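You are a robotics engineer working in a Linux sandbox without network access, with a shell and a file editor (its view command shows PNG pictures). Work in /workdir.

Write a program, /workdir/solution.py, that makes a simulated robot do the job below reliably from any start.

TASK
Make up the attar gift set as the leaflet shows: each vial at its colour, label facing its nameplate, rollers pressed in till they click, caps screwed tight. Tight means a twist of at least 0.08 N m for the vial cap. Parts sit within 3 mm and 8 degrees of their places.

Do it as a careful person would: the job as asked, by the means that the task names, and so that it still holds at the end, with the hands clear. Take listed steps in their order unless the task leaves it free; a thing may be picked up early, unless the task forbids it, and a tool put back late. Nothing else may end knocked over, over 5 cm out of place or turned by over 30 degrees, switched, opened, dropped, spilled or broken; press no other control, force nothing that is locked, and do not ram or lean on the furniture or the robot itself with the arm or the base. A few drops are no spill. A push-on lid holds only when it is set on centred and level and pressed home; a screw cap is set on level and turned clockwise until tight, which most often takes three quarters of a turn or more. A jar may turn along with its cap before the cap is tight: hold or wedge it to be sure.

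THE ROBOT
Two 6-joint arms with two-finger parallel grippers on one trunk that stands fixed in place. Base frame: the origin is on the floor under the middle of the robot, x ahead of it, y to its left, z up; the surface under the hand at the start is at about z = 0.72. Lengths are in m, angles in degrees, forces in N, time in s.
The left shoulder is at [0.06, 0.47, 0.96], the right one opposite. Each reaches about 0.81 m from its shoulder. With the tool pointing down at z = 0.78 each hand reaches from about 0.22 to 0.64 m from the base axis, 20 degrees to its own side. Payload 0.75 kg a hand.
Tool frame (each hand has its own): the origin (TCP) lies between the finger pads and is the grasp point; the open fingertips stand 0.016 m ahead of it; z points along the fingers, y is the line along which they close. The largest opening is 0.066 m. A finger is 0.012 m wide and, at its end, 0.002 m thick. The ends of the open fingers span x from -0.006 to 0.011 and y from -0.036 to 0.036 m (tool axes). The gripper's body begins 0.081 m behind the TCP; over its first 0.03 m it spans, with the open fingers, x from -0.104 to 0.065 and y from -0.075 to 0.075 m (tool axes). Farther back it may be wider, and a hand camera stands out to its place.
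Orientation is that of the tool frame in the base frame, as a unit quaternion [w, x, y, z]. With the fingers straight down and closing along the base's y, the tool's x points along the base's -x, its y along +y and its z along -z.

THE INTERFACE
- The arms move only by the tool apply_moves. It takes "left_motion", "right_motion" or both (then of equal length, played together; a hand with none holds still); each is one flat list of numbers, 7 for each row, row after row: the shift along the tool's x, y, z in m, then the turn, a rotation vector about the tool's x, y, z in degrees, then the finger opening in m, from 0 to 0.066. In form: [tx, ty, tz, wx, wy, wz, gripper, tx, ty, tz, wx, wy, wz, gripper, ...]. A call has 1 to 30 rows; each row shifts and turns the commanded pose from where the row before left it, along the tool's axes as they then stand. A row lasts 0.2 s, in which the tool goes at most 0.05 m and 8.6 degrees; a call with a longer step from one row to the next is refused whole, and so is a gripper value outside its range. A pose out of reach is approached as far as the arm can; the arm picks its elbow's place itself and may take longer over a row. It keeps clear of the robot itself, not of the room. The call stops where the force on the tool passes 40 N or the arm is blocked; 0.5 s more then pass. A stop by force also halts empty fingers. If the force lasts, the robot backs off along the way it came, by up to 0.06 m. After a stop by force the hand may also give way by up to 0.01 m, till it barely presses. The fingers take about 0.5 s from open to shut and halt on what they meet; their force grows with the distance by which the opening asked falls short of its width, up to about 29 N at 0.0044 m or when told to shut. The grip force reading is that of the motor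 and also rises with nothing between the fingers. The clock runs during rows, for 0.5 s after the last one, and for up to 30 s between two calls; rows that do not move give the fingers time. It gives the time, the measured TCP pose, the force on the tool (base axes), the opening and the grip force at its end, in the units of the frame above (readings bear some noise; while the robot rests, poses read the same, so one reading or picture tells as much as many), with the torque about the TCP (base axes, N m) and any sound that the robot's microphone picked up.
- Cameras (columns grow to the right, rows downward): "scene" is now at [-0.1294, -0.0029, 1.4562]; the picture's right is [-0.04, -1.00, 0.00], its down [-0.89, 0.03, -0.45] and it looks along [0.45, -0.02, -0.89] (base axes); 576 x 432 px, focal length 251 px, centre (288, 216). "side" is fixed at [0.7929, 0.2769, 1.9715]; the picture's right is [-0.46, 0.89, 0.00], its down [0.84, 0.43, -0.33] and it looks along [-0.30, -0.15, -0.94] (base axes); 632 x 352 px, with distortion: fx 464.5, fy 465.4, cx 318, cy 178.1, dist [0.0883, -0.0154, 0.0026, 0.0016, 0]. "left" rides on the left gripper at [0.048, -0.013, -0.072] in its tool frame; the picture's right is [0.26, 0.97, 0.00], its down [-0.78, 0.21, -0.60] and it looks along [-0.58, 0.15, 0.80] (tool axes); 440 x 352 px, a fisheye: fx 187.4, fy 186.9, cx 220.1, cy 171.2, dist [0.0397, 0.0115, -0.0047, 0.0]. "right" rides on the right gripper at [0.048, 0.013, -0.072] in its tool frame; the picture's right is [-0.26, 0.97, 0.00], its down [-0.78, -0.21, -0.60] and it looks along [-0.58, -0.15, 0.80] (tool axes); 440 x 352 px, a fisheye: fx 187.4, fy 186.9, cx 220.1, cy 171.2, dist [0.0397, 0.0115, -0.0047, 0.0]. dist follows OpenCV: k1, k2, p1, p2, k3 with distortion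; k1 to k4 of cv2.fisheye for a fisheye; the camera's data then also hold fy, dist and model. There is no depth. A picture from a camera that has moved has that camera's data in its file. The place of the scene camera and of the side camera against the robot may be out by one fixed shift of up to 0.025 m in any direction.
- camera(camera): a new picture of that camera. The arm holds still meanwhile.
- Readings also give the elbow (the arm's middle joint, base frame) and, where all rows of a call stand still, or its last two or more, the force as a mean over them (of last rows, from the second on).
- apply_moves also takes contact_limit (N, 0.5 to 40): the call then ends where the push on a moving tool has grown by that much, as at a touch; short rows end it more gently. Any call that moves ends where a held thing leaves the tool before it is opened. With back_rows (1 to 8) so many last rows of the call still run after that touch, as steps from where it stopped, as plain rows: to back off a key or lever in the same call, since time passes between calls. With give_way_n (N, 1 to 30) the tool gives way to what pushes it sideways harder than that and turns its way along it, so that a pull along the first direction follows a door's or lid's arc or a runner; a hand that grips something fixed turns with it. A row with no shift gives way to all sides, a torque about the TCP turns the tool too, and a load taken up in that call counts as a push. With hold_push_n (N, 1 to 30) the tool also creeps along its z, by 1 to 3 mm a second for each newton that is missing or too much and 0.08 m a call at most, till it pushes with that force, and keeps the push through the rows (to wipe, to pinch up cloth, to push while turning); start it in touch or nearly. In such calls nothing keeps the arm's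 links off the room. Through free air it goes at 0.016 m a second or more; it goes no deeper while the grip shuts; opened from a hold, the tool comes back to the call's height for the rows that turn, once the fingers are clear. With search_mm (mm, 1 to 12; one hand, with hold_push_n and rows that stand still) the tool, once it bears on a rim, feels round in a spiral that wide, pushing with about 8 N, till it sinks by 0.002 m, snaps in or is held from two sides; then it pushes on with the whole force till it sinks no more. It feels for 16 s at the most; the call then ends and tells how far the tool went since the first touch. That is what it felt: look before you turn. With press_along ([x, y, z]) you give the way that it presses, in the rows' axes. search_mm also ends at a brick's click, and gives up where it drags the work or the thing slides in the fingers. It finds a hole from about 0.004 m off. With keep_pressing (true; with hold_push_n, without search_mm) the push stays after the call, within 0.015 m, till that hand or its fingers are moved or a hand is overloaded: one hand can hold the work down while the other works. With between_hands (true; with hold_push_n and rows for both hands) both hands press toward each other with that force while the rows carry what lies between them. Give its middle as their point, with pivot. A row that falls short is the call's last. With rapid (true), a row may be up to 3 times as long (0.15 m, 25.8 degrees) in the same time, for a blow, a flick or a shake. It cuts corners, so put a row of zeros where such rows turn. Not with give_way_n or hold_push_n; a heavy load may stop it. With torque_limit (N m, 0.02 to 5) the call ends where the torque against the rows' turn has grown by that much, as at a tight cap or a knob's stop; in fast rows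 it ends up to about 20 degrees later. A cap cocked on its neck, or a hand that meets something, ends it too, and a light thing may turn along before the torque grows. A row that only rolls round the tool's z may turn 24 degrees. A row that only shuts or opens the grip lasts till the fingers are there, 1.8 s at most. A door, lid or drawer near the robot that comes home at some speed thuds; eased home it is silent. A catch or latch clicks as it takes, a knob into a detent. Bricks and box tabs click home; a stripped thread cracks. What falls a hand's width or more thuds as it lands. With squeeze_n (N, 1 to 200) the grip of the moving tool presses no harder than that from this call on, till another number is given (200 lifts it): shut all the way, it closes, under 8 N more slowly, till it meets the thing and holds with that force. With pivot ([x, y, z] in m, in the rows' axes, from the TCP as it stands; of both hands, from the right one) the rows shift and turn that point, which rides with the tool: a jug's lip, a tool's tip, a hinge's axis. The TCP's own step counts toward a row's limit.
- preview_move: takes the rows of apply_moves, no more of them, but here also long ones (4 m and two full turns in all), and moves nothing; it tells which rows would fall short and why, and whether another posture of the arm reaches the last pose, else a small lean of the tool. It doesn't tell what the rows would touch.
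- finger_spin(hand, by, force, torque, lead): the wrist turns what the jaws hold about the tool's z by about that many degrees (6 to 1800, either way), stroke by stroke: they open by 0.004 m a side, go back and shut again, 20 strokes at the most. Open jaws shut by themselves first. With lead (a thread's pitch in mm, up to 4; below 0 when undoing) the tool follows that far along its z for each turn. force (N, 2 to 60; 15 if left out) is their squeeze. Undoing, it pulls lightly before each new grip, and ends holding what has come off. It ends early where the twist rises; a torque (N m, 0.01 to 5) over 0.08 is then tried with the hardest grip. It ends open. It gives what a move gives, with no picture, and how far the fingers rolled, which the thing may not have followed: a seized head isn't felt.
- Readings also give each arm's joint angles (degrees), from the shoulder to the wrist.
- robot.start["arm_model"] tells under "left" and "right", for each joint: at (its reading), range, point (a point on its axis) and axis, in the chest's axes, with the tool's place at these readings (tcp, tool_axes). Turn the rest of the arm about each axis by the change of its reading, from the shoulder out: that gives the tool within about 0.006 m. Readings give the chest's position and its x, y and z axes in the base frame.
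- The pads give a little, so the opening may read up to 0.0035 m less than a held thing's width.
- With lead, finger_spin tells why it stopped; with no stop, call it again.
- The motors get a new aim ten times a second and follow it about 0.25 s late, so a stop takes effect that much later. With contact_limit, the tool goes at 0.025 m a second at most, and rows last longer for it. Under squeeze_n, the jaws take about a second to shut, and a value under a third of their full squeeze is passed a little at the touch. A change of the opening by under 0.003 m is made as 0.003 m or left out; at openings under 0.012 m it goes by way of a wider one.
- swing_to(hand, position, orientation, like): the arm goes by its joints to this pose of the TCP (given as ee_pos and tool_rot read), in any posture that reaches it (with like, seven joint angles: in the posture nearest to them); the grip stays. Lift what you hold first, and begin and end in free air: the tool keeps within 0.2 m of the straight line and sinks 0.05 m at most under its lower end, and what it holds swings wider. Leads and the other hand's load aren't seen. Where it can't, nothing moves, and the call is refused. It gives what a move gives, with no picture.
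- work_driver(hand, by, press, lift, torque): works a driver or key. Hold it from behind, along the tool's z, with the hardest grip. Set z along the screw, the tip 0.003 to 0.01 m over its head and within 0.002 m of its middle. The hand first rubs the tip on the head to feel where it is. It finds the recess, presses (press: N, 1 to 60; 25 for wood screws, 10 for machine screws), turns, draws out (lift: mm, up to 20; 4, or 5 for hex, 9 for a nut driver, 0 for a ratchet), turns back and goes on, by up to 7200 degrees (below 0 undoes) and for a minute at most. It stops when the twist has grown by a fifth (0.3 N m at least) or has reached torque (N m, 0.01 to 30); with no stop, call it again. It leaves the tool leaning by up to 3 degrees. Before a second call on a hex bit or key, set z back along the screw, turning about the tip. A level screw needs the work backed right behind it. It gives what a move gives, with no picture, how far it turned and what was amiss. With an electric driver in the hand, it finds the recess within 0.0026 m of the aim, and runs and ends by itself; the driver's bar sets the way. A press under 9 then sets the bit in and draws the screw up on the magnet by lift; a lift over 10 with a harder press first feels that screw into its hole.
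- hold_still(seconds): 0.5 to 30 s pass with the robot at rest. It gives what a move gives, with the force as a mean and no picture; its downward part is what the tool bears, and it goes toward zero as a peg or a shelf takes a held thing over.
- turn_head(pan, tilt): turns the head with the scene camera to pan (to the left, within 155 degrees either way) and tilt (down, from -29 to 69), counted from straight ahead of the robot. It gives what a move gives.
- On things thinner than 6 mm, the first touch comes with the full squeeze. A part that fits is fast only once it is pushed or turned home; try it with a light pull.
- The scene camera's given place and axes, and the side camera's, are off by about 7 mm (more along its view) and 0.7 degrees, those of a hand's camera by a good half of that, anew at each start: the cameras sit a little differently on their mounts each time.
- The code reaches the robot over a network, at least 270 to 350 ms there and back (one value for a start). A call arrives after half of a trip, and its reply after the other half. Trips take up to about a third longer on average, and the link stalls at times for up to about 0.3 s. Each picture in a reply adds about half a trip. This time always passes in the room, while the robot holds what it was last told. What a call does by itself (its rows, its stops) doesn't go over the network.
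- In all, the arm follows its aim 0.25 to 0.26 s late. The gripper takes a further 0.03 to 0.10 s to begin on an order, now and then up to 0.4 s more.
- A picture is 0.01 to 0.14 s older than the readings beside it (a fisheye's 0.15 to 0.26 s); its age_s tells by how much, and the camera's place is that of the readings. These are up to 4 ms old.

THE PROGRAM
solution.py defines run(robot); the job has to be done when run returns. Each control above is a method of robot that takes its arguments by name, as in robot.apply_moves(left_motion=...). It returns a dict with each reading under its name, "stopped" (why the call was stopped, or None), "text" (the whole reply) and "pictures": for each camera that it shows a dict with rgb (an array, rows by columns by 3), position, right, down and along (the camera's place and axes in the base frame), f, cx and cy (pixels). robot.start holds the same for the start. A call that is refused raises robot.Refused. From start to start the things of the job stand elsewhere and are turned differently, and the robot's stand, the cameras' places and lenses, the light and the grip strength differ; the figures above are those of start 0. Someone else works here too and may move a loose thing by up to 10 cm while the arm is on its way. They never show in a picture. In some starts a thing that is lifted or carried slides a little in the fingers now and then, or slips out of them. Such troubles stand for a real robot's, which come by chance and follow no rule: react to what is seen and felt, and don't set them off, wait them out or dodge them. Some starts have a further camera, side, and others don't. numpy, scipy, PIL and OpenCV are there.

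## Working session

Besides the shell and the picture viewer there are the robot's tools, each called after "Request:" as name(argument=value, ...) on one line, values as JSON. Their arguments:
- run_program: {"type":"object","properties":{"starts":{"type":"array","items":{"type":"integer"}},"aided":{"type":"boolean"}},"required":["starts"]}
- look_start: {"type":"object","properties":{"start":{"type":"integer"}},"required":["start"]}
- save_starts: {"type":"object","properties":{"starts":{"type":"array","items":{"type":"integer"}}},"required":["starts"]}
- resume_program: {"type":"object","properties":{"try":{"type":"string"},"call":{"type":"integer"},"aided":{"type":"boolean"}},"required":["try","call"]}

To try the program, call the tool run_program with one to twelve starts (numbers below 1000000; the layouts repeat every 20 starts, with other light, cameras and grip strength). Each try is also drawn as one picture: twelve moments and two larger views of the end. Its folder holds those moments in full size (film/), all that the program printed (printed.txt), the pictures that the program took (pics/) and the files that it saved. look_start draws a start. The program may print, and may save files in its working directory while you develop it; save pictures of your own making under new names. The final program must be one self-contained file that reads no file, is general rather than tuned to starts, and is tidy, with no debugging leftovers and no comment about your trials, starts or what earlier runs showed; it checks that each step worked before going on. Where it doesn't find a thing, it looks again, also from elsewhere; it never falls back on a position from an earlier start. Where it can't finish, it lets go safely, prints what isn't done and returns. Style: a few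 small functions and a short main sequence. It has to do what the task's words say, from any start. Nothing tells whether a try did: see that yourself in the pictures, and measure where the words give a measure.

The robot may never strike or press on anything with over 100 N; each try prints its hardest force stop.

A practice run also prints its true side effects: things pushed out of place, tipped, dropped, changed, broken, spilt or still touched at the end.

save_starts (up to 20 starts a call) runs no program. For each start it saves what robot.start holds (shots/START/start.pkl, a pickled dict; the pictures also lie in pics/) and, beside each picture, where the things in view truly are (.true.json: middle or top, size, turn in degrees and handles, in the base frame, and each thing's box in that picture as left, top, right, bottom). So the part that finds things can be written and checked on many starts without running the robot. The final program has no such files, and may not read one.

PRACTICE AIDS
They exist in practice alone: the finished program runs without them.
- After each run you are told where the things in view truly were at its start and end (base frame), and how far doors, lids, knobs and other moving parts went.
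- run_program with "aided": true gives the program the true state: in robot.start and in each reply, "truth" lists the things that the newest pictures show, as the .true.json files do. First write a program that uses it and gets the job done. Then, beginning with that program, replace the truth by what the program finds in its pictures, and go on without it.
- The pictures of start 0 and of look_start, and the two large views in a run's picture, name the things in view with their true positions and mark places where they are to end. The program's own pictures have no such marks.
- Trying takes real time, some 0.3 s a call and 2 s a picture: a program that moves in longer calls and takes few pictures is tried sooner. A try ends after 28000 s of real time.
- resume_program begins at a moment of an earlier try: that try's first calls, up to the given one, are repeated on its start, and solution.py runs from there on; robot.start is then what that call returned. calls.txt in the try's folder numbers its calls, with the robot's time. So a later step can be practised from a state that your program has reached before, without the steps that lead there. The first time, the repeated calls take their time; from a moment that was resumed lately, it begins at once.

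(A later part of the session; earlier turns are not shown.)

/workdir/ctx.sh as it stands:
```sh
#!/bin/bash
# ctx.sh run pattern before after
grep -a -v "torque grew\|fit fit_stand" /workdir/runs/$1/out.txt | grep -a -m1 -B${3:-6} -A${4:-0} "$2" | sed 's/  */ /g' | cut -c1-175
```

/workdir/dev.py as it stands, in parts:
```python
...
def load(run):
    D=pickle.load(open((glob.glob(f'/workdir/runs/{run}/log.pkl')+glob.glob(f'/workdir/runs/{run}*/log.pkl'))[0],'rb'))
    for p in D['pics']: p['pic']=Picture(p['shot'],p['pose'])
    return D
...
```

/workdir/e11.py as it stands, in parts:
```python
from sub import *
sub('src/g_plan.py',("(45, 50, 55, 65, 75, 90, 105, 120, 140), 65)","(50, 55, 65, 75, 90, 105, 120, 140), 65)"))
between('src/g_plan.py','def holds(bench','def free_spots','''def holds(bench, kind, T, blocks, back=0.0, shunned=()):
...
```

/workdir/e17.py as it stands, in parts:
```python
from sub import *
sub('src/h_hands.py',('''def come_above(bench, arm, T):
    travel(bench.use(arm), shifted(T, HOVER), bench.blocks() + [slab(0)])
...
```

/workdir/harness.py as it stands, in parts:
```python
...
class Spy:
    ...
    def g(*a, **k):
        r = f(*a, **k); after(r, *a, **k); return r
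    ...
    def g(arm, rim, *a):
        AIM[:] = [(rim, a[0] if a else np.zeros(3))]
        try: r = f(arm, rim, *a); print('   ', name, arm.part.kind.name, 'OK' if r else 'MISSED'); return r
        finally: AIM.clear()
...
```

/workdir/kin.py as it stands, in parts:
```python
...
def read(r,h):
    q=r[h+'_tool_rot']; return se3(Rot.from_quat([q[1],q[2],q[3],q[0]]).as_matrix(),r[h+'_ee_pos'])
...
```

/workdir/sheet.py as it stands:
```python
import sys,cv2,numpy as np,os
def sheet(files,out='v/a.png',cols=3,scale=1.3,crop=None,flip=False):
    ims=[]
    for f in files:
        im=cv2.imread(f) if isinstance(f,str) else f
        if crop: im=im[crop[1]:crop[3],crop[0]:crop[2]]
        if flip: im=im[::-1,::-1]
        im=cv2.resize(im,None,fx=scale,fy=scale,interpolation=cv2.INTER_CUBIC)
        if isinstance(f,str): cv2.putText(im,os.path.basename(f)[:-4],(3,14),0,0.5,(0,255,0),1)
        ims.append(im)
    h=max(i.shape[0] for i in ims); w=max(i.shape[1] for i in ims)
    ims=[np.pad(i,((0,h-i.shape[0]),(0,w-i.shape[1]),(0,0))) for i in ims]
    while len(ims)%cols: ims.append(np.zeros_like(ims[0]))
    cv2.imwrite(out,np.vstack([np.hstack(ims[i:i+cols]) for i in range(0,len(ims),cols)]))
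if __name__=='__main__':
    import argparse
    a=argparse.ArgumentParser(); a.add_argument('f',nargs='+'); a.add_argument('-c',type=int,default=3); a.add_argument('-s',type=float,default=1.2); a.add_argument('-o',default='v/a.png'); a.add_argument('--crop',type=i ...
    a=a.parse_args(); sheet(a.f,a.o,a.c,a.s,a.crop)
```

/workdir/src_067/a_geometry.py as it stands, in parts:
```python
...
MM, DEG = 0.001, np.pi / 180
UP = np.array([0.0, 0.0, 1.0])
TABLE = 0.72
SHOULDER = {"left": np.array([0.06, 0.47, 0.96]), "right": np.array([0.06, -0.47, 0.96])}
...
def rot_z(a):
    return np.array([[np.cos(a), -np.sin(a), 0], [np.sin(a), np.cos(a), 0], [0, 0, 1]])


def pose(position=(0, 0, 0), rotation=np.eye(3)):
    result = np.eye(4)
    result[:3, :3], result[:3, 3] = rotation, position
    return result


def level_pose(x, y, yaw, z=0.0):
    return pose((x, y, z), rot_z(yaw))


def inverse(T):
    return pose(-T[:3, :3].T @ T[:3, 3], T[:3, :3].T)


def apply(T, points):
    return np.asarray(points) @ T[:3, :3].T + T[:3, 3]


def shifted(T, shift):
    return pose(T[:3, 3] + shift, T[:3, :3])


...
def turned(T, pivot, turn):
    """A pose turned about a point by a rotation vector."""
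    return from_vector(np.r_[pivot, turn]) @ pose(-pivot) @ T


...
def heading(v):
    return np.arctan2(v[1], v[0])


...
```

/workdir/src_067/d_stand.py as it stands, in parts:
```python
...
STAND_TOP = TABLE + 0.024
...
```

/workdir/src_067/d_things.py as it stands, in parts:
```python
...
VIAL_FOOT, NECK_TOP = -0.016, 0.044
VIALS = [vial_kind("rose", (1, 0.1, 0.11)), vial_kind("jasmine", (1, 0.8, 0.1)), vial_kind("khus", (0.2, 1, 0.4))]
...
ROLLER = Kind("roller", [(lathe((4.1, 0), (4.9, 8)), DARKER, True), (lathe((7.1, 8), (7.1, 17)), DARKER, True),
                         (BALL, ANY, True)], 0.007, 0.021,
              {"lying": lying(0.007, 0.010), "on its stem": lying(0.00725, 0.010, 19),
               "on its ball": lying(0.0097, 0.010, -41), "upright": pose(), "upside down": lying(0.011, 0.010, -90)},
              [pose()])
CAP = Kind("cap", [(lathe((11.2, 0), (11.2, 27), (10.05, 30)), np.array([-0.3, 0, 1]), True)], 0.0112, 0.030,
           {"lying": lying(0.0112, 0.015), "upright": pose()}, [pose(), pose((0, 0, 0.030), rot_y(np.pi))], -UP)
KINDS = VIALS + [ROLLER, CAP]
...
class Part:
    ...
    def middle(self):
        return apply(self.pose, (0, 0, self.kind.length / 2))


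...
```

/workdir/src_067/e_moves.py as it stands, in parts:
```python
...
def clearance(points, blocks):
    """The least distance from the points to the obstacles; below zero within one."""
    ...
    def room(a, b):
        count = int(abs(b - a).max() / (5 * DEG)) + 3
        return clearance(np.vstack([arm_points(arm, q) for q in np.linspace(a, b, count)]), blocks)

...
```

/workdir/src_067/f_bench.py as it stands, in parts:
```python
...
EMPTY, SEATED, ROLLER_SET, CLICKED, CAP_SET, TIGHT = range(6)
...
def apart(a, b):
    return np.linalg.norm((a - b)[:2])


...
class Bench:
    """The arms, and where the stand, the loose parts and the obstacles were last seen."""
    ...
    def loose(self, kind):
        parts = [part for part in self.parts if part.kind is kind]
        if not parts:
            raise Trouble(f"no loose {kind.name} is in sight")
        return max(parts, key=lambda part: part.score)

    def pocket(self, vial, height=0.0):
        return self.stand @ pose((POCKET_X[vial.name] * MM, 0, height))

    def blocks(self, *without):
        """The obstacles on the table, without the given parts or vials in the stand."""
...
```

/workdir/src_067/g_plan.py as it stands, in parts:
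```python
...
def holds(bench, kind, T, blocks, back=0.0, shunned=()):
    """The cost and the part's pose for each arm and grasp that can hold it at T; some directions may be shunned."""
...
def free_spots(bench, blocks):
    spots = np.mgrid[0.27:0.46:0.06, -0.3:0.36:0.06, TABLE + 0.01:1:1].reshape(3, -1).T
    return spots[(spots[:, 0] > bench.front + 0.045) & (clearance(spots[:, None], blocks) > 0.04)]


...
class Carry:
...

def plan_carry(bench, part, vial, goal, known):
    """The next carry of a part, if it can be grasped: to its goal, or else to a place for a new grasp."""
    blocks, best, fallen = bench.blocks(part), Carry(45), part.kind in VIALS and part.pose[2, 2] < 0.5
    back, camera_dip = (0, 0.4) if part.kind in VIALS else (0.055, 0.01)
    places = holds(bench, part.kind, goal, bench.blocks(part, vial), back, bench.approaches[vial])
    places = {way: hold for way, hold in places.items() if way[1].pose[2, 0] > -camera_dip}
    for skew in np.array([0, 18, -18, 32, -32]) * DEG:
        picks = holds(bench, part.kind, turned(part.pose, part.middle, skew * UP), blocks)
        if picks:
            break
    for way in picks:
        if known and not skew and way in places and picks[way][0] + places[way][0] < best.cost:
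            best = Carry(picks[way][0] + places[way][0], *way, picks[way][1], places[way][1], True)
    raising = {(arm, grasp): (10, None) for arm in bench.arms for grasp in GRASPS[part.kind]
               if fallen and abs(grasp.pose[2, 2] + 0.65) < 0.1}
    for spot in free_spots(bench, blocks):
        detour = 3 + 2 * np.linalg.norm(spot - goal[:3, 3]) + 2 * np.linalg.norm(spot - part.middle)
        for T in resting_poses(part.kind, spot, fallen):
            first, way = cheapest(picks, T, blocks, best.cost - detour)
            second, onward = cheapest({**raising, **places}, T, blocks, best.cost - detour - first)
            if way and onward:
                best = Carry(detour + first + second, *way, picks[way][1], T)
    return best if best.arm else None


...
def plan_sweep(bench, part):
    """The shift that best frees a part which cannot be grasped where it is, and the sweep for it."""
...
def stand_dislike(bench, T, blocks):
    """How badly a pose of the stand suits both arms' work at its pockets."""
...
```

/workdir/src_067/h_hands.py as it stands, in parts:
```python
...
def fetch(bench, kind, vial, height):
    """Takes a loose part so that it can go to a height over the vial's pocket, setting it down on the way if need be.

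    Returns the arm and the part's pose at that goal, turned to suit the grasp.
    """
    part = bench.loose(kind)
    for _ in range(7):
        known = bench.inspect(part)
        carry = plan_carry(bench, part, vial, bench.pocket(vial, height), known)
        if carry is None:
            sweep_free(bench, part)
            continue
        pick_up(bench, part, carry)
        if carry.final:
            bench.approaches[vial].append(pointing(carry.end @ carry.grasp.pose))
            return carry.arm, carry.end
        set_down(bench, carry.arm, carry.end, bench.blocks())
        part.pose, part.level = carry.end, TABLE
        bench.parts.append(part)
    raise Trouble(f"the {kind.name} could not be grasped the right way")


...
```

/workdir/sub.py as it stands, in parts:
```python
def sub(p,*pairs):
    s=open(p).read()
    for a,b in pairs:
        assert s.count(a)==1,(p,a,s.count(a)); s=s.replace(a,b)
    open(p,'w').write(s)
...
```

```bash
cd /workdir && cat harness.py | head -120; cat exp_real.py
```

```text
# ---------------------------------------------------------------- development harness
import pickle, contextlib, traceback, time, sys
np.set_printoptions(precision=2, suppress=True, linewidth=200)
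LOG = []
U6 = np.repeat([1e3, 57.296], 3)
class Spy:
    def __init__(s, robot):
        s._r = robot; s.start = robot.start; s.Refused = robot.Refused; s.n = 0; s.truth = {}
    def __getattr__(s, name):
        def call(**kw):
            r = getattr(s._r, name)(**kw); s.n += 1; s.last = r
            extra = [l for l in r['text'].split('\n') if not l.startswith(('stops so far', 't:', 'left_', 'right_', 'chest', 'head', 'left joints', 'right joints'))]
            if name != 'camera' and (extra or r.get('stopped')) and 'torque grew' not in (r.get('stopped') or ''): print('  [%d]' % s.n, (r.get('stopped') or str(extra)).split(';')[0][:110])
            LOG.append(('call', s.n, name, kw, {k: v for k, v in r.items() if k != 'pictures'}))
            return r
        return call
_look = Arm.look
PICS = []; BENCH = []
def look(s, tag=''):
    import sys
    p = _look(s); p.tag = tag = tag or sys._getframe(1).f_code.co_name + '<' + sys._getframe(2).f_code.co_name
    shot = s.robot.last['pictures'][s.hand]
    PICS.append(dict(n=s.robot.n, tag=tag, hand=s.hand, shot=shot, pose=p.pose, tool=s.tool, readings=s.readings, gap=s.gap, truth=s.robot.last.get('truth'),
                     tools={a.hand: (a.tool, a.gap) for a in ARMS}, held=s.held, kind=s.part and s.part.kind.name,
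                     stand=BENCH and BENCH[0].stand, stage=BENCH and list(BENCH[0].stage.values())))
    return p
Arm.look = look
ARMS = []
_init = Arm.__init__
def init(s, *a):
    _init(s, *a); ARMS.append(s)
Arm.__init__ = init
def run(robot):
    with open('out.txt', 'w') as f, contextlib.redirect_stdout(f):
        try: main(Spy(robot))
        except Exception: traceback.print_exc(file=f)
    pickle.dump(dict(log=LOG, pics=PICS, cal={a.hand: (a.offset, a.mount, a.mount_error) for a in ARMS}), open('log.pkl', 'wb'))
    print(open("out.txt").read()[-40:])
def start_key(robot): return tuple(np.round(np.r_[robot.start['left_ee_pos'], robot.start['right_ee_pos']], 4))
def quat(T): return [float(v) for v in np.roll(Rotation.from_matrix(T[:3, :3]).as_quat(), 1)]
def truths(robot):
    seen = {}
    for t in list(robot.start.get('truth') or []) + [t for p in PICS for t in (p['truth'] or [])]:
        seen[t['name'], round(t['centre'][0], 2), round(t['centre'][1], 2)] = t
    return list(seen.values())
def calibrated(robot, arms):
    import os
    name = '/workdir/cal/%s.pkl' % '_'.join('%.4f' % v for v in start_key(robot))
    if os.path.exists(name):
        stand, cal, TT = pickle.load(open(name, 'rb'))
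        for a in arms: a.offset, a.mount, a.mount_error = cal[a.hand]
        for a in arms[::-1]: park(a)
    else:
        stand = calibrate(arms); TT = truths(robot)
        pickle.dump((stand, {a.hand: (a.offset, a.mount, a.mount_error) for a in arms}, TT), open('cal_' + os.path.basename(name), 'wb'))
    print('stand', to_vector(stand) * U6, 'calls', robot.n)
    for a in arms: print(a.offset / DEG, a.mount_error * U6)
    t = [t for t in TT if 'stand' in t['name']][0]
    return stand, TT, stand @ inverse(level_pose(*t['centre'][:2], t['yaw'] * DEG, STAND_TOP))
def st(arm,tag,target=None):
    r=arm.reply;h=arm.hand
    print(tag,'n',arm.robot.n,'t',r['t'],'p',arm.tool[:3,3]*1e3,'miss',None if target is None else arm.miss(target)*U6,'gap',arm.gap,'gf',r[h+'_finger_force'],'F',r[h+'_contact_force'],'M',r[h+'_wrist_torque'],'lag',(arm.command-arm.readings)/DEG,'sag',arm.sag/DEG)
def resync(arm): arm.command=arm.readings+arm.sag
def truth_now(arm,name,near=None,tag=''):
    arm.look(tag); c=[t for t in PICS[-1]['truth'] if name in t['name']]
    if near is not None: c.sort(key=lambda t:np.linalg.norm(np.array(t['centre'][:2])-near[:2]))
    print('   truth',tag,c[:1] and (c[0]['name'],c[0]['centre'],c[0]['yaw'],c[0]['tilt'],c[0]['foot_top_z']))
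    return c[0] if c else None
def goto(arm,T,tag,**k):
    arm.line(T);n=arm.robot.n;ok=arm.settle(T,**k);st(arm,tag+' %s/%d'%(ok,arm.robot.n-n),T)
def layout_of(robot):
    for s in range(20):
        if start_key(robot)==tuple(np.round(np.r_[[(st:=pickle.load(open('/workdir/shots/%d/start.pkl'%s,'rb')))['left_ee_pos'],st['right_ee_pos']]].ravel(),4)): return s

def ck_name(r): return 'ck_%s.pkl' % '_'.join('%.4f' % v for v in np.r_[r['t'], r['left_ee_pos'], r['right_ee_pos']])
BY_NAME = {k.name: k for k in VIALS + [ROLLER, CAP]}
def checkpoint(bench, extra, tag):
    robot = bench.arms[0].robot; robot.hold_still(seconds=0.5)
    extra = dict(extra, n=robot.n + extra.get('n0', 0))
    pk = lambda p: (p.kind.name, p.pose, p.score)
    d = {k: v for k, v in vars(bench).items() if k not in ('arms', 'parts', 'stage', 'mistaken', 'tries', 'sounds', 'approaches', 'turns')}
    pickle.dump((d, [{k: v for k, v in vars(a).items() if k not in ('robot', 'reply', 'part', 'sounds')} for a in bench.arms], [pk(p) for p in bench.parts],
                 {v.name: b for v, b in bench.stage.items()}, extra), open(ck_name(robot.last), 'wb'))
    print('CHECKPOINT', tag, 'call', robot.n + extra.get('n0', 0), 't', robot.last['t'])
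def restore(bench):
    import os
    import glob
    r = bench.arms[0].robot.start; key = lambda n: np.array([float(v) for v in n.split('ck_')[1][:-4].split('_')])
    if r['t'] < 1: return None
    gap, name = min((np.linalg.norm((key(n) - key(ck_name(r))) * [1e-4, 1, 1, 1, 1, 1, 1]), n) for n in glob.glob('/workdir/cal/ck_*'))
    print('restore', gap, name, r['t'])
    d, arms, parts, built, extra = pickle.load(open(name, 'rb')); un = lambda p: Part(BY_NAME[p[0]], *p[1:])
    vars(bench).update(d); bench.parts = [un(p) for p in parts]; bench.stage = {BY_NAME[k]: (b if isinstance(b, int) else (0, 1, 3, 4)[len(b)]) for k, b in built.items()}
    for a, v in zip(bench.arms, arms): vars(a).update(v)
    return extra
def truth_of(name, near):
    c = [t for t in (PICS[-1]['truth'] or []) if name in t['name'] and (name != 'roller' or 'plug' in t['name'])]
    c.sort(key=lambda t: np.linalg.norm(np.array(t['centre']) - near))
    return c[0] if c else None
def compare(tag, name, T, length):
    mid = apply(T, (0, 0, length / 2)); t = truth_of(name, mid)
    print('   %s %s n%d est %s tilt %.0f yaw %.0f' % (tag, name, PICS[-1]['n'], mid * 1e3, np.arccos(np.clip(T[2, 2], -1, 1)) / DEG, heading(T[:, 0] if T[2, 2] > .7 else T[:, 2]) / DEG),
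          t and 'true-est %s tilt %s yaw %s' % ((np.array(t['centre']) - mid) * 1e3, t['tilt'], t['yaw']))
def spy(name, after):
    f = globals()[name]
    def g(*a, **k):
        r = f(*a, **k); after(r, *a, **k); return r
    globals()[name] = g
def show_carry(c, *a):
    if c: g = c.grasp.pose; print('PLAN', a[1].kind.name if len(a) > 1 else 'stand', c.arm.hand, 'final' if c.final else 'stage', 'pitch %.0f cost %.1f' % (np.arccos(np.clip(-g[2, 2], -1, 1)) / DEG, c.cost), 'ends' if abs(g[2, 1]) > .5 else '', c.start[:3, 3], c.end[:3, 3], 'cam z %.2f %.2f' % ((c.start @ g)[2, 0], (c.end @ g)[2, 0]))
spy('plan_sweep', lambda r, b, p: print('SWEEP', p.kind.name, p.middle, 'shift', r[0] * 1e3, r[1].hand, 'z', r[2][:3, 2]))
spy('plan_carry', show_carry); spy('plan_stand', show_carry)
spy('find_in_hand', lambda r, arm, *a: compare('held', arm.part.kind.name, arm.tool @ arm.held, arm.part.kind.length))
FITS = []
spy('fit_outline', lambda r, pics, pieces, *a, **k: FITS.append(r) if pieces[0] is STAND[0] else None)
_fs = fit_stand
def fit_stand(bench, *a):
    FITS.clear(); was = bench.stand
_binit = Bench.__init__
def binit(s, robot): _binit(s, robot); BENCH.append(s)
Bench.__init__ = binit
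_mus = make_up_set
COUNT = [0]
def make_up_set(bench):
    try: _mus(bench)
    except Exception as e:
        COUNT[0] += 1; print('TROUBLE n%d' % bench.arms[0].robot.n, e)
        if not isinstance(e, Trouble): traceback.print_exc(file=sys.stdout)
        raise
spy('next_step', lambda r, bench: checkpoint(bench, {}, ''.join(map(str, bench.stage.values()))))
spy('look_around', lambda r, bench: print('survey', ['%s %.2f %s' % (p.kind.name, p.score, p.middle[:2]) for p in bench.parts]))
_cal = calibrate
def calibrate(arms):
    stand = _cal(arms); robot = arms[0].robot
    pickle.dump((stand, {a.hand: (a.offset, a.mount, a.mount_error) for a in arms}, truths(robot)), open('cal_%s.pkl' % '_'.join('%.4f' % v for v in start_key(robot)), 'wb'))
    print('calibrated n%d' % robot.n, [(a.offset / DEG, a.mount_error * U6) for a in arms]); return stand
def main(robot):
    real_run(robot); bench = BENCH[0]
    try:
        look_at_stand(bench, bench.arms[0]); TT = PICS[-1]['truth']; S = [t for t in TT if 'stand' in t['name']][0]
        near = [t for t in TT if np.linalg.norm(np.array(t['centre'][:2]) - S['centre'][:2]) < .07]
        verdict = 'yaws %s z %s' % ([int(wrap(t['yaw'] - S['yaw'], 360)) for t in near if 'attar vial' in t['name']], sorted(int(round(t['centre'][2] * 1e3)) for t in near if t is not S))
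    except Exception as e: verdict = repr(e)
    for arm in bench.arms: park(arm)
    print('END', list(bench.stage.values()), 'troubles', COUNT[0], verdict)
    print(list(bench.stage.values()), 'troubles', COUNT[0])
```

```bash
cd /workdir && grep -a "inspected" runs/067_start1097/out.txt | sed 's/  */ /g' | awk 'NR>5 && NR%7==0' | cut -c1-150; grep -a "stopped" runs/067_start1097/out.txt | head; cat > t94.py <<'EOF'
from dev import *
import time
class R: pass
def bench_of(run,ck=-1):
    D=pickle.load(open(f'runs/{run}/log.pkl','rb'))
    r=R(); r.start=D['log'][0][4]
    b=Bench(r)
    name=sorted(glob.glob(f'runs/{run}/ck_*'),key=lambda n:float(n.split('ck_')[1].split('_')[0]))[ck]
    d,arms,parts,built,extra=pickle.load(open(name,'rb'))
    BY={k.name:k for k in KINDS}
    vars(b).update(d); b.parts=[Part(BY[p[0]],*p[1:]) for p in parts]; b.stage={BY[k]:v for k,v in built.items()}
    for a,v in zip(b.arms,arms): vars(a).update(v)
    return b,D
def pitch(g): return round(np.arccos(np.clip(-g.pose[2,2],-1,1))/DEG)
if __name__=='__main__':
    b,D=bench_of('067_start1097')
    b.stand=[p for p in D['pics'] if p['n']>700][0]['stand']
    print(b.stand[:3,3],heading(b.stand[:,0])/DEG,b.front,[(inverse(x[0])[:3,3],x[1]) for x in b.room[2:]])
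    part=b.loose(ROLLER); vial=VIALS[2]
    part.pose=level_pose(.5,.34,57*DEG,TABLE)@ROLLER.rests['lying']
    goal=b.pocket(vial,NECK_TOP-.004)
    places=holds(b,ROLLER,goal,b.blocks(part,vial),.055)
    print([(w[0].hand,pitch(w[1]),round(w[1].pose[2,0],2),round(float(h[0]),1)) for w,h in places.items() if w[1].opening>.028])
    picks=holds(b,ROLLER,part.pose,b.blocks(part))
    print([(w[0].hand,pitch(w[1]),round(w[1].pose[2,0],2),round(float(h[0]),1)) for w,h in picks.items() if w[1].opening>.028])
    print(free_spots(b,b.blocks(part))[:,:2].T)
    t=time.time(); print(plan_carry(b,part,vial,goal,True),time.time()-t)
EOF
export OMP_NUM_THREADS=1; python t94.py | cut -c1-900
```

```text
 inspected(3, True) roller n497 est [528.8 388.72 726.85] tilt 90 yaw -82 true-est [ 4.2 -2.72 0.15] tilt 90 yaw 6.0
 inspected(3, True) roller n659 est [495.13 323.07 726.69] tilt 90 yaw -77 true-est [ 3.87 -3.07 0.31] tilt 90 yaw 10.0
 inspected(3, True) roller n781 est [518.08 381.14 726.99] tilt 90 yaw -57 true-est [ 3.92 -3.14 0.01] tilt 90 yaw -149.0
 inspected(3, True) roller n944 est [463.22 285.82 726.64] tilt 90 yaw -32 true-est [ 3.78 -2.82 0.36] tilt 90 yaw -123.0
 inspected(3, True) roller n1062 est [487.7 319.71 726.64] tilt 90 yaw -28 true-est [ 3.3 -2.71 0.36] tilt 90 yaw 59.0
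 inspected(3, True) roller n1273 est [516.12 388.8 726.72] tilt 90 yaw -28 true-est [ 4.88 -3.8 0.28] tilt 90 yaw -120.0
 inspected(3, True) roller n1398 est [480.73 326.19 726.56] tilt 90 yaw -33 true-est [ 3.27 -3.19 0.44] tilt 90 yaw -125.0
 inspected(3, True) roller n1554 est [472.02 286.49 726.65] tilt 90 yaw -32 true-est [ 3.98 -3.49 0.35] tilt 90 yaw 58.0
 inspected(3, True) roller n1670 est [509.67 372.44 726.74] tilt 90 yaw -30 true-est [ 4.33 -3.44 0.26] tilt 90 yaw -123.0
 inspected(3, True) roller n1823 est [501.58 420.41 726.85] tilt 90 yaw -17 true-est [ 4.42 -3.41 0.15] tilt 90 yaw 71.0
 inspected(3, True) roller n1958 est [456.26 267.05 726.97] tilt 90 yaw -16 true-est [ 2.74 -2.05 0.03] tilt 90 yaw -109.0
 inspected(3, True) roller n2231 est [483.08 300.44 726.95] tilt 90 yaw -19 true-est [ 3.92 -2.44 0.05] tilt 90 yaw -112.0
 inspected(3, True) roller n2367 est [493.1 382.96 727.01] tilt 90 yaw -48 true-est [ 3.9 -2.96 -0.01] tilt 90 yaw -140.0
 inspected(3, True) roller n2525 est [470.36 278.73 726.74] tilt 90 yaw -17 true-est [ 2.64 -2.73 0.26] tilt 90 yaw 70.0
 inspected(3, True) roller n2650 est [491.44 317.66 727.18] tilt 90 yaw -20 true-est [ 3.56 -1.66 -0.18] tilt 90 yaw 69.0
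  [2101] stopped in row 3 (right hand): the force on the tool passed its limit at 40 N (the readings are from after the
[ 0.37 -0.03  0.74] -100.54523717402951 0.272 [(array([ 0.86, -0.02,  0.75]), array([0.15, 0.3 , 0.2 ])), (array([0.55, 0.23, 0.73]), array([0.07, 0.02, 0.01]))]
[('left', 55, np.float64(-0.82), 5.8), ('right', 50, np.float64(-0.77), 0.2), ('right', 50, np.float64(0.77), 0.2), ('right', 55, np.float64(-0.82), 0.2), ('right', 55, np.float64(0.82), 0.2), ('right', 65, np.float64(-0.91), 0.2), ('right', 65, np.float64(0.91), 0.4), ('right', 75, np.float64(-0.97), 0.3)]
[('left', 50, np.float64(-0.77), 1.8), ('left', 50, np.float64(0.77), 0.2), ('left', 55, np.float64(-0.82), 0.2), ('left', 55, np.float64(0.82), 0.1), ('left', 65, np.float64(-0.91), 0.0), ('left', 65, np.float64(0.91), 0.0), ('left', 75, np.float64(-0.97), 0.1), ('left', 75, np.float64(0.97), 0.1), ('left', 90, np.float64(-1.0), 0.3), ('left', 90, np.float64(1.0), 0.3), ('left', 105, np.float64(-0.97), 0.9), ('left', 105, np.float64(0.97), 0.9), ('left', 120, np.float64(-0.87), 1.6), ('left', 120, np.float64(0.87), 1.6), ('left', 140, np.float64(-0.64), 3.2), ('left', 90, np.float64(-0.0), 2.5), ('left', 90, np.float64(-0.0), 4.2), ('left', 90, np.float64(0.0), 3.2), ('left', 90, np.float64(0.0), 5.0)]
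[[ 0.33  0.33  0.33  0.33  0.33  0.39  0.39  0.39  0.39  0.39  0.45  0.45  0.45  0.45  0.45  0.45  0.45]
 [-0.3  -0.24 -0.18  0.12  0.18 -0.3  -0.24 -0.18  0.12  0.3  -0.3  -0.24 -0.18 -0.12 -0.06  0.24  0.3 ]]
None 0.9395322799682617
```

```bash
cd /workdir && cat > t95.py <<'EOF'
from t94 import *
import dev,sys
b,D=bench_of('067_start1097')
part=b.loose(ROLLER); others=[p for p in b.parts if p is not part]
def spots(step,room,edge):
    def free_spots(bench, blocks):
        s = np.mgrid[0.27:0.46:step, -0.3:0.36:step, TABLE + 0.01:1:1].reshape(3, -1).T
        return s[(s[:, 0] > bench.front + edge) & (clearance(s[:, None], blocks) > room)]
    dev.free_spots=free_spots
b.parts=others
for yaw in range(-90+int(sys.argv[1]),90,30):
    blocks=b.blocks(b,*VIALS)
    d,T=min(((stand_dislike(b,T,blocks),T) for x in np.arange(.28,.47,.015) for y in np.arange(-.15,.16,.015) for T in [level_pose(x,y,yaw*DEG,STAND_TOP)]),key=lambda g:g[0])
    b.stand=T; out=[]
    for kind,st in ((ROLLER,CLICKED),(CAP,TIGHT)):
      for vial in VIALS:
        b.stage={v:(st-2 if v is vial else st) for v in VIALS}
        p=Part(kind,level_pose(.5,.34,57*DEG,TABLE)@kind.rests['lying']); b.parts=others+[p]
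        res=[]
        for cfg in ((.06,.04,.045),(.03,.03,.03)):
            spots(*cfg); t=time.time(); c=plan_carry(b,p,vial,b.pocket(vial,NECK_TOP-.004),True)
            res.append('--' if c is None else '%.0f%s'%(c.cost,'F' if c.final else 's'))
            if c and c.cost<15: break
        out.append('/'.join(res))
    b.parts=others
    print(yaw,T[:2,3],'%.1f'%d,out,flush=True)
EOF
export OMP_NUM_THREADS=1; (python t95.py 0 > v/o1.txt & python t95.py 15 > v/o2.txt; wait); sort -n v/o1.txt v/o2.txt; python - <<'EOF'
import glob,pickle
f={}
for r in sorted(glob.glob('/workdir/runs/0[56]*_start*')):
    c=glob.glob(r+'/ck_*')
    if c:
        try: d=pickle.load(open(c[0],'rb'))[0]
        except Exception as e: continue
        f.setdefault(int(r.split('start')[1])%20,[]).append(round(float(d['front']),3))
print({k:f[k][:3] for k in sorted(f)})
EOF
```

```text
-90 [ 0.34 -0.02] 0.1 ['0F', '1F', '4F', '0F', '1F', '6s']
-75 [ 0.36 -0.02] 0.2 ['0F', '1F', '4F', '0F', '1F', '6s']
-60 [ 0.37 -0.02] 0.6 ['0F', '1F', '2F', '0F', '0F', '6s']
-45 [ 0.39 -0.03] 0.8 ['0F', '0F', '1F', '0F', '0F', '6s']
-30 [ 0.39 -0.05] 1.6 ['0F', '0F', '1F', '0F', '0F', '1F']
-15 [ 0.39 -0.06] 1.9 ['0F', '0F', '1F', '0F', '0F', '0F']
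0 [ 0.39 -0.08] 1.6 ['1F', '0F', '0F', '0F', '0F', '0F']
15 [ 0.39 -0.09] 2.8 ['1F', '1F', '1F', '0F', '0F', '0F']
30 [ 0.39 -0.09] 3.1 ['1F', '1F', '0F', '2F', '1F', '0F']
45 [ 0.39 -0.09] 2.9 ['3F', '3F', '0F', '5s', '1F', '0F']
60 [ 0.37 -0.02] 1.3 ['4F', '0F', '0F', '6s', '0F', '0F']
75 [ 0.36 -0.03] 0.2 ['8s', '1F', '0F', '6s', '0F', '0F']
{0: [0.226, 0.226], 1: [0.222, 0.222, 0.224], 2: [0.278, 0.278, 0.276], 3: [0.222, 0.22, 0.224], 4: [0.226, 0.226, 0.228], 5: [0.278, 0.278, 0.276], 6: [0.236, 0.232, 0.234], 7: [0.222, 0.22], 8: [0.244, 0.23], 9: [0.224, 0.234], 10: [0.228, 0.228, 0.226], 11: [0.224, 0.222, 0.222], 12: [0.226, 0.23, 0.226], 13: [0.23, 0.228, 0.232], 14: [0.226, 0.226, 0.226], 15: [0.274, 0.274, 0.276], 16: [0.226, 0.224, 0.224], 17: [0.272, 0.274, 0.272], 18: [0.274, 0.274, 0.272], 19: [0.228, 0.228]}
```

```bash
cd /workdir && cat > t96.py <<'EOF'
from t94 import *
import dev,sys
rng=np.random.default_rng(int(sys.argv[1]))
def spots(step,room,edge):
    def free_spots(bench, blocks):
        s = np.mgrid[0.27:0.46:step, -0.3:0.36:step, TABLE + 0.01:1:1].reshape(3, -1).T
        return s[(s[:, 0] > bench.front + edge) & (clearance(s[:, None], blocks) > room)]
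    dev.free_spots=free_spots
t0=time.time()
BS=[bench_of(r,2)[0] for r in ('067_start1097','067_start1058','067_start1015','067_start1011')]
n=0
while time.time()-t0<400:
    k=rng.integers(len(BS)); b=BS[k]; allp=list(b.parts)
    T=level_pose(rng.uniform(.3,.45),rng.uniform(-.12,.06),rng.uniform(-180,180)*DEG,STAND_TOP)
    if n==0: k=0;b=BS[0];allp=list(b.parts);T=level_pose(.37,-.029,-100.5*DEG,STAND_TOP)
    d=stand_dislike(b,T,b.blocks(b,*VIALS))
    if d>2.5: continue
    b.stand=T; n+=1
    kind,st=((ROLLER,CLICKED),(CAP,TIGHT))[n%2==0]
    vial=max(VIALS,key=lambda v:apart(b.pocket(v)[:3,3],SHOULDER['left']))
    b.stage={v:(st-2 if v is vial else st) for v in VIALS}
    c=[p for p in allp if p.kind is kind]; p=c[rng.integers(len(c))]
    b.parts=[q for q in allp if q is p or (q.kind is CAP and kind is ROLLER)]
    res=[]
    for cfg in ((.06,.04,.045),(.03,.04,.045),(.03,.03,.03)):
        spots(*cfg); t=time.time(); c=plan_carry(b,p,vial,b.pocket(vial,NECK_TOP-.004),True)
        res.append('--' if c is None else '%.0f%s %.0fs'%(c.cost,'F' if c.final else 's',time.time()-t))
        if c and c.cost<15: break
    b.parts=allp
    if len(res)>1: print(k,kind.name,T[:2,3],'%.0f'%(heading(T[:,0])/DEG),'%.1f'%d,res,flush=True)
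print(n)
EOF
export OMP_NUM_THREADS=1; (python t96.py 0 > v/o1.txt & python t96.py 15 > v/o2.txt; wait); cat v/o1.txt v/o2.txt | grep -v "^3 " | head -60;  cat v/o1.txt v/o2.txt | wc -l; cat v/o1.txt v/o2.txt | grep -c "\['--'"; tail -qn1 v/o1.txt v/o2.txt
```

```text
0 roller [ 0.37 -0.03] -100 0.5 ['--', '5s 2s']
1 cap [0.35 0.  ] 80 0.9 ['--', '--', '--']
2 cap [0.36 0.01] -86 1.8 ['--', '--', '--']
2 cap [ 0.37 -0.02] 107 0.6 ['--', '--', '--']
284
0 roller [ 0.37 -0.03] -100 0.5 ['--', '5s 2s']
2 cap [0.36 0.01] -85 1.0 ['--', '--', '--']
1 cap [0.34 0.02] 87 2.0 ['--', '--', '--']
1 cap [ 0.34 -0.01] -88 0.2 ['--', '--', '--']
1 roller [ 0.37 -0.04] -105 1.9 ['--', '5s 1s']
296
13
11
284
296
```

```bash
cd /workdir && cat > t97.py <<'EOF'
from t94 import *
b,D=bench_of('067_start1058',2)
b.stand=level_pose(.34,-.01,-88*DEG,STAND_TOP)
vial=max(VIALS,key=lambda v:apart(b.pocket(v)[:3,3],SHOULDER['left']))
b.stage={v:(3 if v is vial else 5) for v in VIALS}
for part in [p for p in b.parts if p.kind is CAP][:2]:
    b.parts=[part]
    goal=b.pocket(vial,NECK_TOP-.004)
    places=holds(b,CAP,goal,b.blocks(part,vial),.055)
    print([(w[0].hand[0],pitch(w[1]),round(float(w[1].pose[2,0]),1),round(float(h[0]),1)) for w,h in places.items() if w[1].opening>.036])
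    print(free_spots(b,b.blocks(part))[:,:2].T,[(inverse(x[0])[:3,3],x[1]) for x in b.room[2:]])
    t=time.time(); c=plan_carry(b,part,vial,goal,True); print(c and (c.cost,c.end[:3,3]),time.time()-t)
EOF
export OMP_NUM_THREADS=1; python t97.py | cut -c1-900
```

```text
[('l', 30, -0.5, 0.1), ('l', 30, 0.5, 0.2), ('l', 45, -0.7, 2.8), ('r', 0, -0.0, 1.1), ('r', 0, 0.0, 1.1), ('r', 30, -0.5, 0.2), ('r', 30, 0.5, 0.2), ('r', 45, -0.7, 0.1), ('r', 45, 0.7, 0.1), ('r', 60, -0.9, 0.3), ('r', 60, 0.9, 0.3), ('r', 75, -1.0, 0.8)]
[[ 0.33  0.33  0.33  0.33  0.33  0.33  0.33  0.39  0.39  0.39  0.39  0.39  0.39  0.39  0.45  0.45  0.45  0.45  0.45  0.45  0.45  0.45  0.45  0.45  0.45]
 [-0.3  -0.24 -0.18  0.12  0.18  0.24  0.3  -0.3  -0.24 -0.18  0.12  0.18  0.24  0.3  -0.3  -0.24 -0.18 -0.12 -0.06  0.    0.06  0.12  0.18  0.24  0.3 ]] [(array([0.84, 0.  , 0.75]), array([0.15, 1.  , 0.2 ])), (array([0.55, 0.22, 0.73]), array([0.07, 0.02, 0.01]))]
(np.float64(6.77040140628175), array([0.39, 0.24, 0.72])) 2.2259929180145264
[('l', 30, -0.5, 0.1), ('l', 30, 0.5, 0.2), ('l', 45, -0.7, 2.8), ('r', 0, -0.0, 1.1), ('r', 0, 0.0, 1.1), ('r', 30, -0.5, 0.2), ('r', 30, 0.5, 0.2), ('r', 45, -0.7, 0.1), ('r', 45, 0.7, 0.1), ('r', 60, -0.9, 0.3), ('r', 60, 0.9, 0.3), ('r', 75, -1.0, 0.8)]
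[[ 0.33  0.33  0.33  0.33  0.33  0.33  0.33  0.39  0.39  0.39  0.39  0.39  0.39  0.39  0.45  0.45  0.45  0.45  0.45  0.45  0.45  0.45  0.45  0.45  0.45]
 [-0.3  -0.24 -0.18  0.12  0.18  0.24  0.3  -0.3  -0.24 -0.18  0.12  0.18  0.24  0.3  -0.3  -0.24 -0.18 -0.12 -0.06  0.    0.06  0.12  0.18  0.24  0.3 ]] [(array([0.84, 0.  , 0.75]), array([0.15, 1.  , 0.2 ])), (array([0.55, 0.22, 0.73]), array([0.07, 0.02, 0.01]))]
None 1.397554636001587
```

```bash
cd /workdir && python - <<'EOF'
from sub import *
sub('src/g_plan.py',
('''def free_spots(bench, blocks):
    spots = np.mgrid[0.27:0.46:0.06, -0.3:0.36:0.06, TABLE + 0.01:1:1].reshape(3, -1).T
''','''def free_spots(bench, blocks, spacing=0.06):
    spots = np.mgrid[0.27:0.46:spacing, -0.3:0.36:spacing, TABLE + 0.01:1:1].reshape(3, -1).T
'''),
('''def plan_carry(bench, part, vial, goal, known):''','''def plan_carry(bench, part, vial, goal, known, spacing):'''),
('''Carry(45), part.kind in VIALS and part.pose[2, 2] < 0.5''','''Carry(45), part.kind is not ROLLER and part.pose[2, 2] < 0.5'''),
('''    for spot in free_spots(bench, blocks):
        detour''','''    for spot in free_spots(bench, blocks, spacing):
        detour'''))
sub('src/h_hands.py',
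('''    part = bench.loose(kind)
''','''    part, goal = bench.loose(kind), bench.pocket(vial, height)
'''),
('''        carry = plan_carry(bench, part, vial, bench.pocket(vial, height), known)
''','''        carry = plan_carry(bench, part, vial, goal, known, 0.06) or plan_carry(bench, part, vial, goal, known, 0.02)
'''))
EOF
cat > t98.py <<'EOF'
from t94 import *
import dev,sys
rng=np.random.default_rng(int(sys.argv[1]))
runs={}
for r in sorted(glob.glob('runs/0[56]*_start*')):
    if len(glob.glob(r+'/ck_*'))>=15 and os.path.exists(r+'/log.pkl'): runs[int(r.split('start')[1])%20]=r[5:]
if not os.path.exists('v/benches.pkl'):
    D=pickle.load(open('runs/067_start1097/log.pkl','rb')); pickle.dump(D['log'][0][4],open('v/benches.pkl','wb'))
st0=pickle.load(open('v/benches.pkl','rb'))
def bench(run):
    r=R(); r.start=st0; b=Bench(r)
    name=sorted(glob.glob(f'runs/{run}/ck_*'),key=lambda n:float(n.split('ck_')[1].split('_')[0]))[2]
    d,arms,parts,built,extra=pickle.load(open(name,'rb')); BY={k.name:k for k in KINDS}
    vars(b).update(d); b.parts=[Part(BY[p[0]],*p[1:]) for p in parts]; b.stage={BY[k]:v for k,v in built.items()}
    for a,v in zip(b.arms,arms): vars(a).update(v)
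    return b
t0=time.time();n=0;import collections;C=collections.Counter()
while time.time()-t0<float(sys.argv[2]):
    k=list(runs)[rng.integers(len(runs))]; b=bench(runs[k]); allp=list(b.parts)
    for _ in range(300):
        T=level_pose(rng.uniform(.28,.45),rng.uniform(-.14,.08),rng.uniform(-180,180)*DEG,STAND_TOP)
        d=stand_dislike(b,T,b.blocks(b,*VIALS))
        if d<3.5: break
    else: continue
    b.stand=T; n+=1
    kind,st=((ROLLER,CLICKED),(CAP,TIGHT))[n%2==0]
    vial=max(VIALS,key=lambda v:apart(b.pocket(v)[:3,3],SHOULDER['left'])+rng.uniform(0,.1))
    b.stage={v:(st-2 if v is vial else st) for v in VIALS}
    c=[p for p in allp if p.kind is kind and p.score>1.3]
    if not c: continue
    p=c[rng.integers(len(c))]; p.pose=turned(p.pose,p.middle,rng.uniform(0,6.28)*UP)
    b.parts=[q for q in allp if q is p or (q.kind is CAP and kind is ROLLER)]
    goal=b.pocket(vial,NECK_TOP-.004); res='';m=p.middle; tt=0
    for _ in range(7):
        t=time.time(); c=plan_carry(b,p,vial,goal,True,.06)
        if not c: c=plan_carry(b,p,vial,goal,True,.02); res+='f' if c else ''
        tt=max(tt,time.time()-t)
        if not c:
            try: s=plan_sweep(b,p)[0]
            except Trouble: res+='X'; break
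            p.pose=shifted(p.pose,s); res+='w'
        elif c.final: res+='F'; break
        else: p.pose=c.end; res+='s'
    C[kind.name,res]+=1
    if res[-1]!='F' or len(res)>3: print(k,kind.name,m[:2],T[:2,3],'%.0f'%(heading(T[:,0])/DEG),vial.name,'%.1f'%d,res,'%.0fs'%tt,flush=True)
print(n,dict(C))
EOF
export OMP_NUM_THREADS=1; python t98.py 0 0.1 >/dev/null; (python t98.py 1 500 > v/o1.txt & python t98.py 2 500 > v/o2.txt; wait); cat v/o1.txt v/o2.txt
```

```text
274 {('roller', 'sF'): 95, ('cap', 'sF'): 103, ('roller', 'F'): 35, ('cap', 'F'): 30, ('roller', 'wsF'): 6, ('roller', 'wF'): 1, ('cap', 'ssF'): 4}
275 {('roller', 'sF'): 86, ('cap', 'sF'): 100, ('cap', 'F'): 37, ('roller', 'F'): 41, ('roller', 'fsF'): 1, ('roller', 'wsF'): 10}
```

```bash
cd /workdir && ./ctx.sh 067_start1097 "\[2101\]" 5 5; python - <<'EOF'
s=open('/workdir/t98.py').read()
s=s.replace("kind,st=((ROLLER,CLICKED),(CAP,TIGHT))[n%2==0]","kind,st=((ROLLER,CLICKED),(CAP,TIGHT),(None,2))[n%3]")
s=s.replace("    c=[p for p in allp if p.kind is kind and p.score>1.3]\n","""    if kind is None:
        kind=vial=max(VIALS,key=lambda v:apart(b.pocket(v)[:3,3],SHOULDER['right'])+rng.uniform(0,.1)); b.stage={v:int(v is not vial) for v in VIALS}
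        allp=allp+[Part(kind,level_pose(rng.uniform(.3,.6),rng.uniform(-.33,-.07),0,TABLE)@(kind.rests['lying']@kind.twins[rng.integers(4)] if rng.random()<.3 else pose()),2)]
    c=[p for p in allp if p.kind is kind and p.score>1.3]
""")
s=s.replace("    goal=b.pocket(vial,NECK_TOP-.004);","""    if kind in VIALS: b.parts=allp
    p.pose=shifted(p.pose,rot_z(rng.uniform(0,6.28))@[rng.uniform(.03,.1),0,0])
    if p.middle[0]<b.front+.01 or clearance(apply(p.pose,kind.hull),b.blocks(p))<0: continue
    goal=b.pocket(vial,-.003 if kind in VIALS else NECK_TOP-.004);""").replace("len(res)>3","len(res)>5")
open('/workdir/t99.py','w').write(s)
EOF
export OMP_NUM_THREADS=1; (python t99.py 3 520 > v/o1.txt & python t99.py 4 520 > v/o2.txt; wait); cat v/o1.txt v/o2.txt
```

```text
Setback: the roller could not be grasped the right way.
 fit(0.87 227 moved 0.5) stand n2059 est [370.04 -30.65 732. ] tilt 0 yaw -100 true-est [-0.04 -1.35 0. ] tilt 0 yaw -102.0
survey ['cap 1.83 [0.41 0.19]', 'cap 1.73 [0.49 0.16]', 'cap 1.72 [0.35 0.26]']
 fit(0.99 240 moved 1.7) stand n2086 est [370.19 -28.93 732. ] tilt 0 yaw -102 true-est [-0.19 -3.07 0. ] tilt 0 yaw -102.0
 axis n2086 roller score 0.77 [-1.92 2.88]
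 [2101] stopped in row 3 (right hand): the force on the tool passed its limit at 40 N (the readings are from after the
 fit(0.99 261 moved 0.6) stand n2142 est [369.61 -28.69 732. ] tilt 0 yaw -101 true-est [ 0.39 -3.31 0. ] tilt 0 yaw -102.0
 axis n2142 roller score 0.79 [-1.62 2.62]
 fit(0.95 219 moved 1.8) stand n2189 est [369.6 -30.47 732. ] tilt 0 yaw -102 true-est [ 0.4 -1.53 0. ] tilt 0 yaw -102.0
 axis n2189 roller score 0.72 [-0.06 -2.33]
TROUBLE n2189 no roller clicks into the khus vial
1 roller [0.63 0.02] [ 0.4  -0.06] -39 khus 2.1 X 1s
454 {('cap', 'sF'): 92, ('khus', 'F'): 37, ('roller', 'sF'): 84, ('rose', 'F'): 41, ('roller', 'F'): 27, ('cap', 'F'): 46, ('khus', 'sF'): 13, ('khus', 'ssF'): 5, ('jasmine', 'F'): 15, ('rose', 'sF'): 11, ('roller', 'fsF'): 1, ('jasmine', 'sF'): 2, ('rose', 'ssF'): 4, ('roller', 'wF'): 1, ('roller', 'wsF'): 3, ('roller', 'X'): 1, ('roller', 'wwwsF'): 1}
2 khus [ 0.67 -0.07] [ 0.38 -0.09] 60 khus 2.7 X 0s
6 roller [0.63 0.06] [ 0.36 -0.07] -80 khus 1.5 wX 1s
452 {('cap', 'F'): 34, ('khus', 'F'): 42, ('roller', 'F'): 26, ('cap', 'sF'): 106, ('rose', 'F'): 35, ('jasmine', 'F'): 17, ('roller', 'sF'): 86, ('jasmine', 'ssF'): 1, ('khus', 'sF'): 14, ('roller', 'wsF'): 5, ('rose', 'sF'): 8, ('khus', 'ssF'): 4, ('jasmine', 'sF'): 7, ('khus', 'X'): 1, ('roller', 'wX'): 1, ('rose', 'wssF'): 1, ('rose', 'ssF'): 1}
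```

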